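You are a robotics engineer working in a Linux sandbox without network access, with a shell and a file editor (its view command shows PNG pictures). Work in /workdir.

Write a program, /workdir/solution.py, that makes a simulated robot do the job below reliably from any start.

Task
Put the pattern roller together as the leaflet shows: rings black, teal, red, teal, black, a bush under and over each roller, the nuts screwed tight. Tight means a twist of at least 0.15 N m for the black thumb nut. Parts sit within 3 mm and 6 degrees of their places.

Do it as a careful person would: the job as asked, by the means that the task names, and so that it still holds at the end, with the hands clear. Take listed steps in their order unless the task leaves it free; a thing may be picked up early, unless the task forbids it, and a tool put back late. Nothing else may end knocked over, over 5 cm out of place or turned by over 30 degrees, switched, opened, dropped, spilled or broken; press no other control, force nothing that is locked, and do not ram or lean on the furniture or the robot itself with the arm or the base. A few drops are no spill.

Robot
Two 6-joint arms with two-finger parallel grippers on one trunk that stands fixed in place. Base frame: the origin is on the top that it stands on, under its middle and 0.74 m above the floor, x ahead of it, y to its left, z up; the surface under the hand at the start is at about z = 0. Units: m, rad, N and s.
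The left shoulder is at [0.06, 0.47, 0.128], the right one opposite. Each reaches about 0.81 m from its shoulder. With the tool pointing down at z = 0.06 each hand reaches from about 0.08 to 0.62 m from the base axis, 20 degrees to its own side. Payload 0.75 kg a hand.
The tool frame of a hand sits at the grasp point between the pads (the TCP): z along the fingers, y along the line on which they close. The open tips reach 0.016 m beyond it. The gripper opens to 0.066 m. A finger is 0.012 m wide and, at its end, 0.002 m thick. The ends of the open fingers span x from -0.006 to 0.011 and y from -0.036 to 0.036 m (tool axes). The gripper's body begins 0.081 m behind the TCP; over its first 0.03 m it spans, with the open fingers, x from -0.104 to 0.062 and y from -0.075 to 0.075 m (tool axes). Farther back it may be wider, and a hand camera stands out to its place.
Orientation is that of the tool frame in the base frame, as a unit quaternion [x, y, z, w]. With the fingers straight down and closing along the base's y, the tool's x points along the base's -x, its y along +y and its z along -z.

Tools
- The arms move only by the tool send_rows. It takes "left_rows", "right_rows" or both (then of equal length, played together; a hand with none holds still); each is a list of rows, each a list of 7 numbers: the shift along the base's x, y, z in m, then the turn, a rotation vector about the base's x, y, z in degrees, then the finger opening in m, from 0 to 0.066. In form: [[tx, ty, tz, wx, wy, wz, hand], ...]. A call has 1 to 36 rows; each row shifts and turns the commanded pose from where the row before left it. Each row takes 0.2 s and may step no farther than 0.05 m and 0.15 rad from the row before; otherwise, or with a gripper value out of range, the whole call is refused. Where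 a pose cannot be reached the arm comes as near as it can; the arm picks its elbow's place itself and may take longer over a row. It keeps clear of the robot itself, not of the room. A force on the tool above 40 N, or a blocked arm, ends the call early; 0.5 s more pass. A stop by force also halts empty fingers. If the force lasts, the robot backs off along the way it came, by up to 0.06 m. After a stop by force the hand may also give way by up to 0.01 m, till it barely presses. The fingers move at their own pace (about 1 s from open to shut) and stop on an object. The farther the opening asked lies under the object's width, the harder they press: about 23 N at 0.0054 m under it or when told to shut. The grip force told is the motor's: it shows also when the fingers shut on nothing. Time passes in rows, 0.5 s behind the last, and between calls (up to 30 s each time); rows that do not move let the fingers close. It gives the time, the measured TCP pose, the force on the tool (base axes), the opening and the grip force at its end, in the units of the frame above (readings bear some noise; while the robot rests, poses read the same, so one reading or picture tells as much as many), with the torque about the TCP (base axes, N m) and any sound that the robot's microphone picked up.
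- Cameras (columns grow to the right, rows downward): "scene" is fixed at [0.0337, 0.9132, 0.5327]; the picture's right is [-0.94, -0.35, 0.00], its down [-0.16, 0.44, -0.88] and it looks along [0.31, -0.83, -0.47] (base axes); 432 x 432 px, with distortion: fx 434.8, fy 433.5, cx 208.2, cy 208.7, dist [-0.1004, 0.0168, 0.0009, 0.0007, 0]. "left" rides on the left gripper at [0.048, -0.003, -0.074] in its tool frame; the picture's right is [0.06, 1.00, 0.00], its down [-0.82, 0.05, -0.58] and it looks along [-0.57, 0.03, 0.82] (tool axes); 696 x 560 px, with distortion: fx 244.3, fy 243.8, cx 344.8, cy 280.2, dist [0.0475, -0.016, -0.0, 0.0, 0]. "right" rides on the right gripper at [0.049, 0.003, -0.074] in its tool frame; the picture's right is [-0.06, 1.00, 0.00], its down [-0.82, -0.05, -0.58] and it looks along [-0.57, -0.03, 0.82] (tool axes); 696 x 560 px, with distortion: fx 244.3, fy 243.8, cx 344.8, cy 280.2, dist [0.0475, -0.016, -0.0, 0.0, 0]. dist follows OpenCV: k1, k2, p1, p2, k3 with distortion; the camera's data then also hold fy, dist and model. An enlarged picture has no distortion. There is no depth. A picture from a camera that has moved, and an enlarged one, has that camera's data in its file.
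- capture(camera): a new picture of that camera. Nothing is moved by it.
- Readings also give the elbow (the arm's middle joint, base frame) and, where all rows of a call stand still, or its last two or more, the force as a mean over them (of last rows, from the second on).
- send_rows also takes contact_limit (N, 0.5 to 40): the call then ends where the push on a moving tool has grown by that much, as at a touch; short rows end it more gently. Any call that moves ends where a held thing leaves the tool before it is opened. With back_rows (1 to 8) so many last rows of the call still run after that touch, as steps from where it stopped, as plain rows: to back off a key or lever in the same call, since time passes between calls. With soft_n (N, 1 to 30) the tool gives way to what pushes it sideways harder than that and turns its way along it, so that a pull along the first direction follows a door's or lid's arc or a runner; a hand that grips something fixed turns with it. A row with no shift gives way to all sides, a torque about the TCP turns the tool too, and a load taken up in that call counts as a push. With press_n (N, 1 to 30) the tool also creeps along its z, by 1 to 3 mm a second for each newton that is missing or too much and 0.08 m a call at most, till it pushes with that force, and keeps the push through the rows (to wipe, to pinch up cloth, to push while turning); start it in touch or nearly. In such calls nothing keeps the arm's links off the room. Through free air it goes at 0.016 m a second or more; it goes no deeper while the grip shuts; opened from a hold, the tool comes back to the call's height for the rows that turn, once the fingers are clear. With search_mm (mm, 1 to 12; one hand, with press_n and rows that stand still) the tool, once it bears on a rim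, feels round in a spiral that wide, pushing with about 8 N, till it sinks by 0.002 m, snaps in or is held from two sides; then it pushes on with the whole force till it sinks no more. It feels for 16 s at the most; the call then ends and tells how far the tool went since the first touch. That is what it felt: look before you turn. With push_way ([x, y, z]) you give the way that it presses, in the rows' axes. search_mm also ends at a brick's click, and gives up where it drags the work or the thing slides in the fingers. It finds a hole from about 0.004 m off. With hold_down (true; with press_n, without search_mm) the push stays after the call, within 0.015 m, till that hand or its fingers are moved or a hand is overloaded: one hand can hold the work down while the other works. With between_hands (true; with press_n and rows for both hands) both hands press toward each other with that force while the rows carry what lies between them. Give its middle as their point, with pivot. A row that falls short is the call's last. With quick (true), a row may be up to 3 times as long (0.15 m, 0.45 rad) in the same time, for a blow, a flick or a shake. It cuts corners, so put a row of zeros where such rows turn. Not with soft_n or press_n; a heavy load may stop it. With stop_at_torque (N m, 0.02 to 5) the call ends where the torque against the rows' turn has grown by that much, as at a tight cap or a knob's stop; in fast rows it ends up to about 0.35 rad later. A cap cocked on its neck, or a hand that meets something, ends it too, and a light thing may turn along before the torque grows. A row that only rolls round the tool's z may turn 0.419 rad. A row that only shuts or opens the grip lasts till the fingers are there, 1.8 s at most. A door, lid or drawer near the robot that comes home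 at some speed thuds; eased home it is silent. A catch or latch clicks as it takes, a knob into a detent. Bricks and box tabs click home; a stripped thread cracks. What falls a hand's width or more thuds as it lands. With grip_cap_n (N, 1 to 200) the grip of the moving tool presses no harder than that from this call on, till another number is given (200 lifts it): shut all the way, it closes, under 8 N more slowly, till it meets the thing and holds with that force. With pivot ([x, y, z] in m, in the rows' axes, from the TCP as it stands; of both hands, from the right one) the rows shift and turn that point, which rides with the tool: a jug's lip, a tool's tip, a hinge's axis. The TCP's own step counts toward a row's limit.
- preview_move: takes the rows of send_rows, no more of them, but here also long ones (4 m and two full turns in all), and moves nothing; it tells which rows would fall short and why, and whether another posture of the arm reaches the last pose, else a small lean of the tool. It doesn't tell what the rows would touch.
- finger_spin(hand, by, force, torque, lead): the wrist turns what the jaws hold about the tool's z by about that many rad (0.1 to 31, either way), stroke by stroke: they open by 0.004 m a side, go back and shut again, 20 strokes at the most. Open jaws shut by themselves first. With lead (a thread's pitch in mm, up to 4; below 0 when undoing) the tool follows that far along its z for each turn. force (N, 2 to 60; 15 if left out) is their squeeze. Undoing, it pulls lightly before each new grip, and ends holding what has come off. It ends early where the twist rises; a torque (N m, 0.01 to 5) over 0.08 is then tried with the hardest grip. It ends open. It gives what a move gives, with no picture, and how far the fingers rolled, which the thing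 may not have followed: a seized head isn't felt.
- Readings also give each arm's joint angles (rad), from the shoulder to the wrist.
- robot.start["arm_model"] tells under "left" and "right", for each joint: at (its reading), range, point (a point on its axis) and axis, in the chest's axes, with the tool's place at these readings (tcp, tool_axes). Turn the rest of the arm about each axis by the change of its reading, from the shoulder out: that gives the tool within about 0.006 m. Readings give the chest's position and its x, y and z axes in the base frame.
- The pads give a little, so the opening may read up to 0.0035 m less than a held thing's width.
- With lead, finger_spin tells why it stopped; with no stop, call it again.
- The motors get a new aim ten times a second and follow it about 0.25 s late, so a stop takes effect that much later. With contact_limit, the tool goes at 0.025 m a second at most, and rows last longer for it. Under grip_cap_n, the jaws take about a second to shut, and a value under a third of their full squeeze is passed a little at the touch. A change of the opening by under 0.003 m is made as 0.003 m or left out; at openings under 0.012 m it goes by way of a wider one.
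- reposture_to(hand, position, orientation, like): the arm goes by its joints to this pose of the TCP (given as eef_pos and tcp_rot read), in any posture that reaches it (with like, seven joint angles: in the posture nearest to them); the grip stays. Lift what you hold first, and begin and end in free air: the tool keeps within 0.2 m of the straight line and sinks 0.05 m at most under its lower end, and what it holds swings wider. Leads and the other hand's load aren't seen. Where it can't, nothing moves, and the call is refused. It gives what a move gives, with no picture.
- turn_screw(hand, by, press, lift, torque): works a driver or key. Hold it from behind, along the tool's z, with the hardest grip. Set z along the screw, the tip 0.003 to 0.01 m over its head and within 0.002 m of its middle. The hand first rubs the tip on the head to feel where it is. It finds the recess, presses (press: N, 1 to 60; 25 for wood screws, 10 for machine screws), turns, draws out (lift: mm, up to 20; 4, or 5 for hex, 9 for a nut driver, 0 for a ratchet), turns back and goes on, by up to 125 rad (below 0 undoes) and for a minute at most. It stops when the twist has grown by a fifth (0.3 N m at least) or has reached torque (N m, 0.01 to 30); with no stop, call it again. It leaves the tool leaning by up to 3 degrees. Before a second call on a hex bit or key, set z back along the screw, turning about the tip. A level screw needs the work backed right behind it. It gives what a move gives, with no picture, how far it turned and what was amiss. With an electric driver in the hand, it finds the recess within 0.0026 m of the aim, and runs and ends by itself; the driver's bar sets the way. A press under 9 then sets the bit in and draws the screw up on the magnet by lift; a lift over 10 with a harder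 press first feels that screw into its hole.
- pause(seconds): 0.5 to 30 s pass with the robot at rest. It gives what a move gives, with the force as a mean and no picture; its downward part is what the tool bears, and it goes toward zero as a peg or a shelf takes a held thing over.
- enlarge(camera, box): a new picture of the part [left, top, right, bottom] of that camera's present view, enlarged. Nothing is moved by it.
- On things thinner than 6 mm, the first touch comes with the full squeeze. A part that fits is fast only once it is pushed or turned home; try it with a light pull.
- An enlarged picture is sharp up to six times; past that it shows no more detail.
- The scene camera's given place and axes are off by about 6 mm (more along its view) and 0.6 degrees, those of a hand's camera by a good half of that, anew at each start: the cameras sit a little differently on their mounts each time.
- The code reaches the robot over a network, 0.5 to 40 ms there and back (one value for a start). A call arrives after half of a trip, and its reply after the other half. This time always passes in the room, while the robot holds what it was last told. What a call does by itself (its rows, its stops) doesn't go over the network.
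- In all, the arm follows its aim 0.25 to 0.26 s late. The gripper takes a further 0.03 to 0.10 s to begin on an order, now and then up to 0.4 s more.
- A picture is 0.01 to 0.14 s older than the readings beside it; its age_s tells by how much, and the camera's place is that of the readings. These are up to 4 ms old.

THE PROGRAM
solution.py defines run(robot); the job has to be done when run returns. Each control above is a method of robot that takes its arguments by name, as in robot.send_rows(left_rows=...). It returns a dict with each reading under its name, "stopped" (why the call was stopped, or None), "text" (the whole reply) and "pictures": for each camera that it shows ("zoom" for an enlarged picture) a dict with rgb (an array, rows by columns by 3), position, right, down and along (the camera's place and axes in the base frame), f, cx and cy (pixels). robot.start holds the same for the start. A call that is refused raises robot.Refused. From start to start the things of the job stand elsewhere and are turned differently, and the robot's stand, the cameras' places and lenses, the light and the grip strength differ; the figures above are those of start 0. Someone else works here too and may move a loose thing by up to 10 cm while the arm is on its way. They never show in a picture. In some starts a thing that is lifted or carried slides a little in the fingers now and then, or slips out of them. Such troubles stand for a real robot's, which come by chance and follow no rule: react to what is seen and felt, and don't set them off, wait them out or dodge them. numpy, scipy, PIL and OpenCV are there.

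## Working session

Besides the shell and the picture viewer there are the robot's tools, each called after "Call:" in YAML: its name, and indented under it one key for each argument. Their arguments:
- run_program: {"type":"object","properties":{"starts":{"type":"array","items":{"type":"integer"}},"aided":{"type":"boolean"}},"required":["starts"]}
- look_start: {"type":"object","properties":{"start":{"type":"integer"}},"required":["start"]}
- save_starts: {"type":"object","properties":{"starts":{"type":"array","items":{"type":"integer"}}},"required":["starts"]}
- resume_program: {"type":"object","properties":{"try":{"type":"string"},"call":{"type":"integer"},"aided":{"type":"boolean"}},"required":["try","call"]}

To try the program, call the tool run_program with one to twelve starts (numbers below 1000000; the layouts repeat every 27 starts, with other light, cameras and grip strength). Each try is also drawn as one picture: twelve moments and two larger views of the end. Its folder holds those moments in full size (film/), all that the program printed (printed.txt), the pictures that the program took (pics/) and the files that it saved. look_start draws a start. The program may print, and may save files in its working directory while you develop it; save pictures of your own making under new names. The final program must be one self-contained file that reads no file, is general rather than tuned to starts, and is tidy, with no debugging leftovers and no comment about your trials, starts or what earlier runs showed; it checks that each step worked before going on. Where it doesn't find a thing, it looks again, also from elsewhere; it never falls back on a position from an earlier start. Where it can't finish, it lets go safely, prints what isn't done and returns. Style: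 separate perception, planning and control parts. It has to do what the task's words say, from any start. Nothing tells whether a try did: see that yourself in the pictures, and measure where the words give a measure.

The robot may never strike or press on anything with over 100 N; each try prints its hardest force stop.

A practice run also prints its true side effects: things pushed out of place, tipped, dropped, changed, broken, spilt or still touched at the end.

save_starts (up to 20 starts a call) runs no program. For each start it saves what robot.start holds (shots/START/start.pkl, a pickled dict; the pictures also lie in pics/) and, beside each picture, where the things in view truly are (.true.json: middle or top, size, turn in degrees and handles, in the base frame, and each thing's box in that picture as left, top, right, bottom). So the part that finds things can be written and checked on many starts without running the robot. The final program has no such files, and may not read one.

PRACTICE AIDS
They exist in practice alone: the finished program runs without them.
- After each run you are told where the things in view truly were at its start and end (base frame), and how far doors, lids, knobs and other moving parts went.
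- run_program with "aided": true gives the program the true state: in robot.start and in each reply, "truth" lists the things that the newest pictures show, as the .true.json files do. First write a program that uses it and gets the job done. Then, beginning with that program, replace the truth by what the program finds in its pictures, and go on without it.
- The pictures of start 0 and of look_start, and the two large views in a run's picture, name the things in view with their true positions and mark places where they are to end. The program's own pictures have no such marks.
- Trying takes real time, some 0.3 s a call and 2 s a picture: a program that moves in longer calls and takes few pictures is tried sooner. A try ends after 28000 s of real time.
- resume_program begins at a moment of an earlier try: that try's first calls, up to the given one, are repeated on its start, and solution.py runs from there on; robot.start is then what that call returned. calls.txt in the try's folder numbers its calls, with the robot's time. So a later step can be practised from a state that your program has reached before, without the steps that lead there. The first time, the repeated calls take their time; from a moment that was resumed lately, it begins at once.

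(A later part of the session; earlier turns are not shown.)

```bash
cd /workdir; ls; wc -l src/*.py; cmp solution.py sol_044.py && echo same; grep -n "def check_seated" -A70 src/60_job.py
```

```text
data
dev
final.py
pics
runs
shots
sol_038.py
sol_044.py
solution.py
src
src_038
src_043
src_044
start0
   182 src/00_head.py
   155 src/10_arm.py
   256 src/20_fit.py
   266 src/25_shapes.py
    88 src/30_sight.py
   334 src/35_parts.py
   220 src/40_plan.py
   235 src/45_grasp.py
   218 src/50_control.py
   676 src/60_job.py
  2630 total
same
458:    def check_seated(self, hand, part):
459-        """Makes sure that a part sits where it belongs, if need be from other sides and with the other hand's camera."""
460-        eyes, best = [], 0.0
461-        for looker in (hand, hand, hand, self.other(hand)):
462-            with contextlib.suppress(Trouble):
463-                if eyes:
464-                    screens = self.scene.screens(without=part)
465-                    self.travel(looker, viewpoint(self.space(looker, WIDE_OPEN), looker.q, part.points, screens, 0.08, eyes), WIDE_OPEN)
466-                    self.look_round(looker)
467-                view = self.look(looker, part.points, finest=part.shape.finest)
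468-                eyes.append(view.eye)
469-                fit = fit_part([view], part.shape, part.T, 2.5 * MM, self.scene.screens(view, part), tip=0.03)
470-                note("seated", round(fit.score, 2), fit.count, gap(part.T, fit.T)[:3] / MM, gap(part.T, fit.T)[3:] / DEG)
471-                if worth(fit) > 0.45 and norm(fit.T[:3, 3] - part.place - 1.5 * MM * EZ) < 4 * MM:
472-                    return
473-                best = max(best, worth(fit))
474-        if not part.felt_on or (best < 0.2 and not part.shape.pale):
475-            self.give_up_on(part)
476-            raise Trouble(f"the {part.shape.name} isn't on the cage")
477-        if best > 0.55:
478-            raise Trouble(f"the {part.shape.name} isn't on its seat")
479-        print(f"The {part.shape.name} was felt to go on, but can't be made out there.")
480-
481-    def give_up_on(self, part):
482-        self.scene.mounted.remove(part)
483-        self.tightened.pop(part, None)
484-        self.note_lost(part.shape, part.place)
485-
486-    def has_caught(self, hand, stud):
487-        """Whether the held nut is right over its stud, by the arm's joints and by a picture."""
488-        view = self.look(hand, (0, stud, PLATE_TOP) + revolved([(0.03, 0)], 8), finest=0.8 * NUT.finest)
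489-        self.measure_load(hand, view)
490-        foot = apply(hand.model.tool(view.q) @ hand.load.T, -NUT.height / 2 * EZ)
491-        felt, seen = norm(foot[:2] - (0, stud)), nut_offset(view, foot, stud, [part.place for part in self.tightened])
492-        note("offsets", felt / MM, seen and seen / MM, (foot - (0, stud, TIP)) / MM)
493-        return (felt + 0.5 * MM if seen is None else (felt + seen) / 2) < (2.1 + 0.1 * len(self.failed)) * MM
494-
495-    def start_nut(self, hand, seat):
496-        """Presses the held nut on its stud, gives it the first turn, and lets go if it has caught. Returns the middle of its seat."""
497-        T, put = self.line_up(hand, seat)
498-        foot = apply(T @ hand.load.T, -NUT.height / 2 * EZ)
499-        try:
500-            hand.slide(shifted(T, 2 * MM * EZ), 3 * MM)
501-            note("on stud", (apply(hand.tool @ hand.load.T, -NUT.height / 2 * EZ) - foot) / MM, hand.q[5])
502-            hand.roll(WRIST_END, 0.25)
503-            note("started", (apply(hand.tool, FINGERTIPS) - foot) / MM)
504-            if not self.has_caught(hand, seat.stud):
505-                raise Trouble("the thumb nut has missed its stud")
506-        except Trouble:
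507-            if hand.has_load:
508-                self.take_nut_off(hand)
509-            if not hand.has_load:
510-                self.leave_on_stud(hand, put)
511-            raise
512-        self.leave_on_stud(hand, put)
513-        return foot
514-
515-    def take_nut_off(self, hand):
516-        """Undoes the first turn and lifts the nut."""
517-        with contextlib.suppress(Trouble):
518-            hand.roll(-WRIST_END - 0.1, 0.25)
519-        with contextlib.suppress(Trouble):
520-            hand.slide(shifted(hand.model.tool(hand.wish), 20 * MM * EZ), 4 * MM)
521-
522-    def leave_on_stud(self, hand, put):
523-        """Notes a nut as on its stud, where one that slipped out of the fingers is looked for first as well."""
524-        part, hand.load = hand.load, None
525-        part.T = put.pose
526-        self.scene.mounted.append(part)
527-        self.leave_nut(hand)
528-
```

```bash
cd /workdir; sed -n 1,457p src/60_job.py
```

```text
# ======================================================================================
# Control: the two arms at the bench
# ======================================================================================

class Workplace:
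    """Moves the arms about among the things and keeps the map of them up to date."""

    FIRST_LOOKS = [(0.33, 0.16, 0), (0.28, 0.08, 40), (0.36, 0.1, -40), (0.25, 0.25, -30)]
    TOUR = [((-0.05, 0.14, 0.24), -40, 0), ((0.02, 0.16, 0.22), 40, -10), ((-0.03, 0.06, 0.22), -90, 15), ((0.08, 0.2, 0.2), 90, -10)]
    SPOTS = np.array([(x, y, 0.03) for x in np.arange(-0.22, 0.25, 0.04) for y in np.arange(-0.5, 0.48, 0.04)
                      if LEAFLET.distance(np.array([x, y, 0.03])) > 0.01 and JIG.distance(np.array([x, y, 0.03])) > 0.01])

    def __init__(self, robot):
        self.link, self.scene = Link(robot), Scene()
        self.hands = [Hand(self.link, side) for side in ("left", "right")]
        self.parked, self.chance = set(), np.random.default_rng(0)

    def other(self, hand):
        return self.hands[hand is self.hands[0]]

    def holder(self):
        return next((hand for hand in self.hands if hand.load), None)

    def note_lost(self, shape, place):
        """Marks where to begin the search for a part."""
        self.scene.loose.append(Part(shape, resting(shape, place, np.eye(3)), 0.0))

    def park_posture(self, hand):
        return hand.chain.solve(pose((0.25, math.copysign(0.44, hand.chain.shoulder[1]), 0.28), DOWN))

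    def other_arm(self, hand):
        """The other arm where it waits while this one works."""
        return arm_solids(self.other(hand).model, self.park_posture(self.other(hand)))

    def space(self, hand, opening=0.0):
        load = load_clusters(hand.load.shape, hand.load.T) if hand.load else ()
        return Space(hand.model, self.scene.solids() + self.other_arm(hand), max(opening, hand.width), load)

    def travel(self, hand, goal, opening=None):
        self.park(self.other(hand))
        self.parked.discard(hand)
        if opening is not None and abs(opening - hand.opening) > 2 * MM and self.space(hand, opening).room([hand.q])[0] > 5 * MM:
            hand.grip(opening)
        hand.swing_to(self.space(hand).route(hand.q, goal))
        if opening is not None and abs(opening - hand.opening) > 2 * MM:
            hand.grip(opening)

    def park(self, hand):
        if hand not in self.parked:
            hand.swing_to(self.space(hand).route(hand.q, self.park_posture(hand)))
            self.parked.add(hand)

    def look(self, hand, points=None, **options):
        view = hand.look(points, **options)
        view.screens = self.other_arm(hand) + trunk_solids(hand.model)
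        if hand.load:
            view.screens += [Placed(solid, hand.model.tool(view.q)) for solid in hand.load.solids]
        return view

    def look_round(self, hand, others=()):
        """Takes a whole picture, and corrects the arm's model and the map by it."""
        view, held = self.look(hand), [hand.load] if hand.load else []
        if register(view, self.scene.screens(view, bench=False)):
            self.scene.review(view)
            for shape in KIT:
                if self.scene.trusted(shape) or self.scene.lacking(shape, held) > 0:
                    self.scene.discover(shape, [view], others, held)
            self.scene.tidy(held)
        return view

    def get_bearings(self):
        """Finds the bench with each hand's camera, learns how the arms truly move, and maps the parts."""
        for hand in self.hands:
            hand.swing_to([self.park_posture(hand)], WIDE_OPEN)
            self.parked.add(hand)
        views = []
        for hand in self.hands:
            own = self.find_bench_with(hand)
            side = math.copysign(1, hand.chain.shoulder[1])
            for (x, y, z), yaw, pitch in self.TOUR:
                hand.swing_to([hand.posture(pose((x, side * (y + 0.04) - 0.04, z), tool_axes(side * yaw * DEG, pitch * DEG)))])
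                own.append(hand.look())
                register(own[-1])
            for view in self.sweep(hand, Hand.look, own, np.zeros(4)):
                register(view)
            hand.model.mount = find_mount(own, hand.told_mount)
            hand.model.restart(hand.model.stand)
            views += [view for view in own if register(view)]
            hand.swing_to([self.park_posture(hand)])
        for view in views:
            view.screens = self.other_arm(view.hand) + trunk_solids(view.hand.model)
        for shape in KIT:
            self.scene.discover(shape, views)

    def find_bench_with(self, hand):
        side, views = math.copysign(1, hand.chain.shoulder[1]), [hand.first_view]
        for x, y, yaw in self.FIRST_LOOKS:
            hand.swing_to([hand.posture(pose((x, side * y, 0.24), tool_axes(side * yaw * DEG)))])
            views.append(hand.look())
            hand.model.mount = find_mount(views, hand.told_mount)
            views[-1].T = hand.model.camera(views[-1].q)
            bench = find_bench(views[-1])
            if bench:
                hand.model.restart(inverse(pose(bench.T[:3, 3] * (1, 1, 0), about_z(math.atan2(bench.T[1, 0], bench.T[0, 0])))))
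                register(views[-1])
                return views[-1:]
        raise Trouble("the bench with the cage wasn't found")

    def sweep(self, hand, look, views, offset):
        """Looks over a hand's side of the bench till all of it has been seen twice. Yields each new view."""
        side = math.copysign(1, hand.chain.shoulder[1])
        spots = self.SPOTS[side * (self.SPOTS[:, 1] + 0.04) > -0.05]
        seen = sum((well_seen(view, spots) for view in views), np.zeros(len(spots)))
        for _ in range(8):
            wanted = np.array([1, 0.3, 0])[np.minimum(seen, 2).astype(int)]
            space = Space(hand.model, self.scene.solids(), WIDE_OPEN)
            q, clear = survey_posture(space, hand.q, spots, wanted, self.scene.screens(), hand.lens, offset)
            if q is None or wanted @ clear < 2.5:
                return
            hand.swing_to(space.route(hand.q, q), WIDE_OPEN)
            seen += clear
            views.append(look(hand))
            yield views[-1]

    def search(self, shape, hands):
        """Looks over the bench again, from other places each time, until a part of this shape turns up."""
        for hand in hands:
            self.travel(hand, self.park_posture(hand), WIDE_OPEN)
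            views, offset = [], self.chance.uniform((-0.04, -0.06, -0.03, -0.4), (0.04, 0.06, 0, 0.4))
            for _ in self.sweep(hand, lambda hand: self.look_round(hand, views), views, offset):
                if self.scene.trusted(shape):
                    return
        raise Trouble(f"no {shape.name} was found")

    def search_cage_roof(self, hand):
        """Looks for a nut that has come to stand on the side plate."""
        points = apply(pose((0, 0, TIP)), PLATE.corners)
        self.travel(hand, viewpoint(self.space(hand, WIDE_OPEN), hand.q, points, [], 0.06), WIDE_OPEN)
        self.look_round(hand)
        self.scene.discover_stranded(self.look(hand, points, finest=NUT.finest))

    def examine(self, hand, part):
        """Looks at a part from near by, and from another side if its attitude is in doubt."""
        shape, views, guesses = part.shape, [], [part.T]
        distance = 0.05 + 0.35 * np.ptp(shape.corners, axis=0).max()
        for _ in range(3):
            screens, eyes = self.scene.screens(without=part), [view.eye for view in views]
            self.travel(hand, viewpoint(self.space(hand, WIDE_OPEN), hand.q, part.points, screens, distance, eyes), WIDE_OPEN)
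            self.look_round(hand)
            if part.merit == 0:
                break
            views.append(self.look(hand, part.points, finest=shape.finest))
            fits = likeliest_poses(views, shape, guesses, self.scene.screens(views[-1], part))
            note("examine", shape.name, [(round(fit.score, 2), round(tilt_of(shape, fit.T) / DEG)) for fit in fits[:5]], fits and fits[0].T[:3, 3] / MM)
            if not fits or worth(fits[0]) < 0.3:
                break
            if worth(fits[0]) > (1.0 if shape is NUT else 0.65, 0.56, 0.48)[len(views) - 1]:
                part.T, part.merit = above_ground(shape, fits[0].T, views[-1].eye), worth(fits[0])
                return
            guesses = [fit.T for fit in fits[:3]]
        part.merit = 0.0
        raise Trouble(f"the {shape.name} isn't where it was")

    def measure_load(self, hand, view=None):
        """Finds how the part lies in the fingers."""
        part = hand.load
        if not hand.has_load:
            raise Trouble(f"the {part.shape.name} has slipped out of the fingers")
        view = view or self.look(hand, apply(hand.tool, part.points), finest=part.shape.finest)
        fit = fit_held(view, part.shape, part.T)
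        note("held", round(fit.score, 2), fit.count, gap(part.T, fit.T)[:3] / MM, gap(part.T, fit.T)[3:] / DEG)
        if worth(fit) < 0.3:
            raise Trouble(f"the {part.shape.name} can't be made out in the fingers")
        part.T = fit.T

    def take(self, hand, part, pick):
        """Goes to a part, looks once more, grips it and lifts it."""
        to_tool = inverse(pick.hold.held)
        part.T = part.T @ pick.symmetry
        T = part.T @ to_tool
        part.tried.append(T)
        self.travel(hand, hand.posture(shifted(T, -pick.back * T[:3, 2])), pick.opening)
        view = self.look(hand, part.points, finest=part.shape.finest)
        fit = fit_nearby(view, part.shape, part.T, self.scene.screens(view, part))
        note("before", round(fit.score, 2), fit.count, gap(part.T, fit.T)[:3] / MM, gap(part.T, fit.T)[3:] / DEG)
        if worth(fit) < 0.4:
            raise Trouble(f"the {part.shape.name} isn't where it was")
        part.T = above_ground(part.shape, fit.T, view.eye)
        T = part.T @ to_tool
        hand.settle(shifted(T, -pick.back * T[:3, 2]), 1 * MM, T[:3, 2], PAD)
        hand.slide(T)
        note("at part", (T[:3, :3].T @ gap(T, hand.tool)[:3]) / MM)
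        hand.held_width = hand.grip(0)
        note("grip", hand.width / MM, hand.reading("finger_force"))
        if abs(hand.width - pick.hold.width) > 6 * MM:
            hand.grip(pick.opening)
            hand.slide(shifted(T, -pick.back * T[:3, 2]))
            raise Trouble(f"the fingers missed the {part.shape.name}")
        self.scene.loose.remove(part)
        way_up = part.T[:3, 2] * np.sign(part.T[2, 2]) if lift_of(part) > 0.03 else EZ
        lifted = shifted(T, lift_of(part) * way_up)
        hand.load, part.T, part.failures, part.tried = part, inverse(hand.tool) @ part.T, 0, []
        part.T[1, 3] = pick.hold.held[1, 3]
        hand.slide(lifted)
        self.measure_load(hand)

    def push(self, hand, part, push):
        """Pushes a part along with the shut fingers."""
        back = -PUSH_BACK * push.start[:3, 2]
        self.travel(hand, hand.posture(shifted(push.start, back)), 0.0)
        hand.settle(shifted(push.start, back), 1.5 * MM, push.start[:3, 2], PAD)
        try:
            hand.slide(push.start)
            note("behind", gap(push.start, hand.tool)[:3] / MM)
            hand.slide(shifted(push.start, push.stroke), contact_limit=25)
        finally:
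            note("pushed", gap(shifted(push.start, push.stroke), hand.tool)[:3] / MM)
            heading = unit(push.stroke)
            part.T = shifted(part.T, max(0.0, gap(push.start, hand.tool)[:3] @ heading - PUSH_GAP + 4 * MM) * heading)
            hand.slide(shifted(hand.model.tool(hand.wish), back - 4 * MM * heading))

    def plan_put(self, hand, seat):
        hold = Hold(hand.load.T, hand.width, 0.0)
        return plan_put(hand.model, self.scene.solids() + self.other_arm(hand), hold, seat, hand.q, slack=0.02)

    def let_go(self, hand, T, rise, parts):
        """Opens the fingers, notes the part among these and goes straight up to so far above T."""
        part, hand.load = hand.load, None
        part.T = hand.tool @ part.T
        parts.append(part)
        hand.grip(hand.held_width + LET_GO + 2 * MM)
        hand.slide(shifted(T, rise * EZ))
        note("left", gap(shifted(T, rise * EZ), hand.tool)[:3] / MM)
        return part

    def put_down(self, hand, seats):
        """Puts the held part on the first of these seats on the board that the arm can manage and that is seen to be free."""
        part = hand.load
        for seat in seats:
            put = self.plan_put(hand, seat)
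            if put is None:
                continue
            over, spot = shifted(put.pose @ inverse(part.T), seat.hover * EZ), apply(put.pose, part.shape.corners)
            self.travel(hand, inspection_posture(self.space(hand), over, spot, part.solids, hand.present_lens()))
            self.look_round(hand)
            self.measure_load(hand)
            T = put.pose @ inverse(part.T)
            if self.space(hand, hand.width + LET_GO).room([hand.posture(shifted(T, put.release * EZ))], floors=False)[0] > 0:
                self.travel(hand, hand.posture(shifted(T, seat.hover * EZ)))
                hand.settle(shifted(T, seat.hover * EZ), 3 * MM)
                hand.slide(shifted(T, put.release * EZ))
                self.let_go(hand, T, seat.hover, self.scene.loose)
                part.T = resting(part.shape, put.pose[:3, 3], put.pose[:3, :3] if tilt_of(part.shape, put.pose) > 0.6 else np.eye(3))
                return
        raise Trouble(f"there is nowhere to put the {part.shape.name} down")

    def set_aside(self, hand):
        """Puts the held part down on the board, upright if it can."""
        part = hand.load
        spots = free_spots(self.scene, part, [hand.model])
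        self.put_down(hand, [board_seat(part.shape, spot, tilts) for tilts in [*ways_to_stand(part.shape), LYING] for spot in spots[:4]])


# ======================================================================================
# The job
# ======================================================================================

def stacked(stud, bottom, *shapes):
    levels = bottom + np.cumsum([0] + [shape.height for shape in shapes])
    return [(shape, stud, level) for shape, level in zip(shapes, levels)]


def trouble_with(part):
    """Ranks the parts of a kind: one that is in the way comes first, then those that are near, well seen and haven't failed."""
    return part.failures + 2 * max(0.0, 0.65 - part.merit) + norm(part.place) - 2 * is_stranded(part.shape, part.T)


ROLLER_BOTTOM, ROLLER_TOP = CAGE_FLOOR + BUSH.height, CAGE_FLOOR + BUSH.height + FOAM.height
STEPS = [(BUSH, END_ROD, CAGE_FLOOR), (BUSH, MIDDLE_ROD, CAGE_FLOOR),
         *stacked(END_ROD, ROLLER_BOTTOM, BLACK_RING, TEAL_RING, RED_RING, TEAL_RING, BLACK_RING),
         (FOAM, MIDDLE_ROD, ROLLER_BOTTOM), (BUSH, END_ROD, ROLLER_TOP), (BUSH, MIDDLE_ROD, ROLLER_TOP),
         (HANDLE, POST, CAGE_FLOOR), (PLATE, MIDDLE_ROD, SHOULDER),
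         *[(NUT, stud, PLATE_TOP) for stud in (MIDDLE_ROD, END_ROD, POST)]]
WRIST_END, FINGERTIPS, TIGHT = 2.8, 16 * MM * EZ, 0.15
NUT_OPENING, ABOVE_NUT = NUT.width + 13 * MM, 15 * MM * EZ
STUD_NAMES = {END_ROD: "end rod", MIDDLE_ROD: "middle rod", POST: "square post"}


class Job(Workplace):
    def __init__(self, robot):
        super().__init__(robot)
        self.steps_done, self.worker = 0, None
        self.failed = []  # the hand at work in each failed attempt at the present step
        self.tightened = {}  # nut: the hand that turned it, and the middle of its seat as that hand found it

    def plan(self, hand, part, seat):
        choice = [SPINNING_HOLD] if part.shape is NUT and seat.stud is not None else None
        return plan_transfer(hand.model, self.scene, self.other_arm(hand), part, seat, hand.q, choice)

    def handicap(self, hand):
        """Grows for a hand that keeps failing at a step, so that the other gets its turn."""
        return 0.4 * max(0, self.failed.count(hand) - 1)

    def best_plan(self, part, seat):
        plans = [(self.plan(hand, part, seat), hand) for hand in self.hands]
        return min((plan for plan in plans if plan[0]), default=None,
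                   key=lambda plan: plan[0].cost + 0.15 * (plan[1] in self.parked) + self.handicap(plan[1]))

    def nearest_hands(self, place):
        return sorted(self.hands, key=lambda hand: norm(hand.model.links(hand.q)[0] - place) + self.handicap(hand))

    def fetch(self, shape, seat):
        """Takes a part so that it can go on its seat, setting it down elsewhere first if need be."""
        if shape is NUT and self.scene.lacking(NUT) > 0:
            with contextlib.suppress(Trouble):
                self.search_cage_roof(self.nearest_hands(CAGE_ROOF.centre)[0])
        for _ in range(4):
            if not self.scene.trusted(shape):
                self.search(shape, self.nearest_hands(next((part.place for part in self.scene.loose if part.shape is shape), EY)))
            options = [(part, self.best_plan(part, seat)) for part in self.scene.trusted(shape)]
            part, plan = min(options, key=lambda option: trouble_with(option[0]) + 0.6 * (option[1] is None))
            part.failures += 1
            self.worker = plan[1] if plan else self.nearest_hands(part.place)[0]
            self.examine(self.worker, part)
            plan = self.best_plan(part, seat)
            if plan:
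                pick, self.worker = plan
                note("plan", self.worker.side, round(pick.cost, 2), pick.hold.held[:3, 2], pick.opening, pick.back)
                self.take(self.worker, part, pick)
                return
            self.restage(part, seat)
        raise Trouble(f"no {shape.name} could be taken the right way")

    def restage(self, part, seat):
        """Moves a part to where it can be taken the right way, or at least turns it a step toward upright."""
        stages = [(LYING, False)] if part.shape is HANDLE else [(UPRIGHT, True), (UPRIGHT, False), (LYING, False)]
        for (tilts, last), hand in itertools.product(stages, self.nearest_hands(part.place)):
            spots = free_spots(self.scene, part, [each.model for each in (self.hands if last else [hand])])
            spots = [spot for spot in spots if not last or self.can_finish_from(part, spot, seat)]
            for k, spot in enumerate(spots[:3]):
                pick = self.plan(hand, part, board_seat(part.shape, spot, tilts))
                if pick:
                    note("restage", hand.side, tilts[0], last, spot / MM, round(pick.cost, 2), pick.hold.held[:3, 2])
                    self.take(hand, part, pick)
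                    ways = [LYING] if tilts is LYING else ways_to_stand(part.shape)
                    self.put_down(hand, [board_seat(part.shape, spot, way) for spot in spots[k:] for way in ways])
                    part.failures = -1
                    return
        self.push_out(part)

    def can_be_gripped(self, part, solids):
        solids = solids + part.solids
        return any(plan_pick(hand.model, solids, part, hold, hand.q, 3 * MM) for hold in holds(part.shape) for hand in self.hands)

    def push_out(self, part):
        """Pushes a part toward the nearest place where there is room to grip it."""
        solids = self.scene.solids(part)
        for way in ways_out(part, solids):
            T = pose_after(part, way)
            if clearance(T, load_clusters(part.shape, pose()), solids)[0] > 0 and self.can_be_gripped(Part(part.shape, T), solids):
                for hand in self.nearest_hands(part.place):
                    push = plan_push(hand.model, solids + self.other_arm(hand), part, way, hand.q)
                    if push:
                        note("push", hand.side, way / MM, round(push.cost, 2), push.start[:3, 2])
                        return self.push(hand, part, push)
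        raise Trouble(f"the {part.shape.name} can't be gripped where it lies")

    def clear_round_cage(self):
        """Moves away the parts that the rollers would shut in."""
        seats = [(shape, stud_seat(shape, stud, bottom)) for shape, stud, bottom in STEPS]
        rollers = [solid for shape, seat in seats if shape in (*RINGS, FOAM) for solid in Part(shape, seat.poses[0][0]).solids]
        for part in [part for part in self.scene.loose if JIG.distance(part.place) < 0.08 and part.shape not in (PLATE, HANDLE)]:
            if not self.can_be_gripped(part, self.scene.solids(part) + rollers):
                with contextlib.suppress(Trouble):
                    self.examine(self.nearest_hands(part.place)[0], part)
                    self.restage(part, dict(seats)[part.shape])

    def can_finish_from(self, part, spot, seat):
        was, part.T = part.T, resting(part.shape, spot, np.eye(3))
        plan = self.best_plan(part, seat)
        part.T = was
        return plan is not None

    def line_up(self, hand, seat):
        """Brings the held part over its stud by sight. Returns the tool's pose at the seat, and the put."""
        part, put = hand.load, self.plan_put(hand, seat)
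        if put is None:
            raise Trouble(f"the {part.shape.name} is held so that it can't go on")
        over = shifted(put.pose @ inverse(part.T), seat.hover * EZ)
        stud = np.array([(0, seat.stud, z) for z in (SHOULDER + 4 * MM, TIP)])
        self.travel(hand, inspection_posture(self.space(hand), over, stud, part.solids, hand.present_lens()))
        self.look_round(hand)
        tip = np.array([(0, seat.stud, z) for z in (SHOULDER - 0.01, TIP)])
        view = self.look(hand, np.vstack([tip, apply(hand.tool, part.points)]), finest=0.8 * part.shape.finest)
        self.measure_load(hand, view)
        view.screens = [Placed(solid, hand.model.tool(view.q)) for solid in part.solids]
        cage = fit_cage(view, self.scene.screens(view, bench=False))
        note("cage", round(cage.score, 2), cage.count, (apply(cage.T, tip[1]) - tip[1]) / MM, turn_vector(cage.T[:3, :3]) / DEG)
        trust = (worth(cage) > 0.3) * (0.3 if seat.screwed else 1.0)  # the side plate hides most of the cage
        T = nudged(pose(), trust * gap(pose(), cage.T)) @ put.pose @ inverse(part.T)
        over = shifted(T, seat.hover * EZ)
        self.travel(hand, self.space(hand).raised(hand.posture(over), 14 * MM))
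        note("above", gap(over, hand.tool)[:3] / MM)
        hand.settle(over, 0.5 * MM, point=apply(part.T, -part.shape.height / 2 * EZ))
        return T, put

    def feel_down(self, hand, T, rise):
        """Lowers the tool to so far above T; where the part catches, rubs it in. Returns T, moved to where it went in."""
        for attempt in range(7):
            if attempt:
                hand.rub(shifted(T, (rise + short - 4.5 * MM) * EZ), (2.2 + 0.3 * attempt) * MM, np.array([0, 90]) * DEG + 0.6 * attempt)
            hand.slide(shifted(T, rise * EZ), 4 * MM)
            off = hand.tool[:3, 3] - T[:3, 3]
            short = off[2] - rise
            note("down", (off - rise * EZ) / MM, hand.reading("wrist_force"))
            if norm(off[:2]) > 7 * MM:
                break
            if short < 4.5 * MM:
                return shifted(T, off * (0.7, 0.7, 0)) if attempt else T
        raise Trouble(f"the {hand.load.shape.name} didn't go on")

    def slide_home(self, hand, T, release):
        """Lowers a threaded part in stages to so far above T. Where it binds, lines up anew by how it lies in the fingers."""
        for _ in range(10):
            rise = max(release, hand.tool[2, 3] - T[2, 3] - 25 * MM)
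            hand.slide(shifted(T, rise * EZ), 10 * MM)
            short = hand.tool[2, 3] - T[2, 3] - rise
            note("seat", gap(shifted(T, rise * EZ), hand.tool)[:3] / MM, hand.reading("wrist_force"), rise / MM)
            if short > 9 * MM:
                hand.slide(shifted(T, (rise + short + 3 * MM) * EZ))
                goal = T @ hand.load.T
                self.measure_load(hand)
                T = goal @ inverse(hand.load.T)
            elif rise == release:
                if short > 3 * MM:
                    hand.slide(shifted(T, (rise - short) * EZ))
                break
        return T

    def thread_on(self, hand, seat):
        T, put = self.line_up(hand, seat)
        past_tip = seat.hover - 16 * MM
        try:
            for rise in [past_tip] * int(past_tip > seat.entered + 4 * MM) + [seat.entered]:
                T = self.feel_down(hand, T, rise)
        except Trouble:
            if hand.has_load:
                hand.slide(shifted(T, (seat.hover + 6 * MM) * EZ))
                raise
        hand.load.felt_on = hand.has_load
        if hand.has_load and put.release < seat.entered:
            with contextlib.suppress(Trouble):
                T = self.slide_home(hand, T, put.release)
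        self.let_go(hand, T, seat.hover, self.scene.mounted).T = put.pose
```

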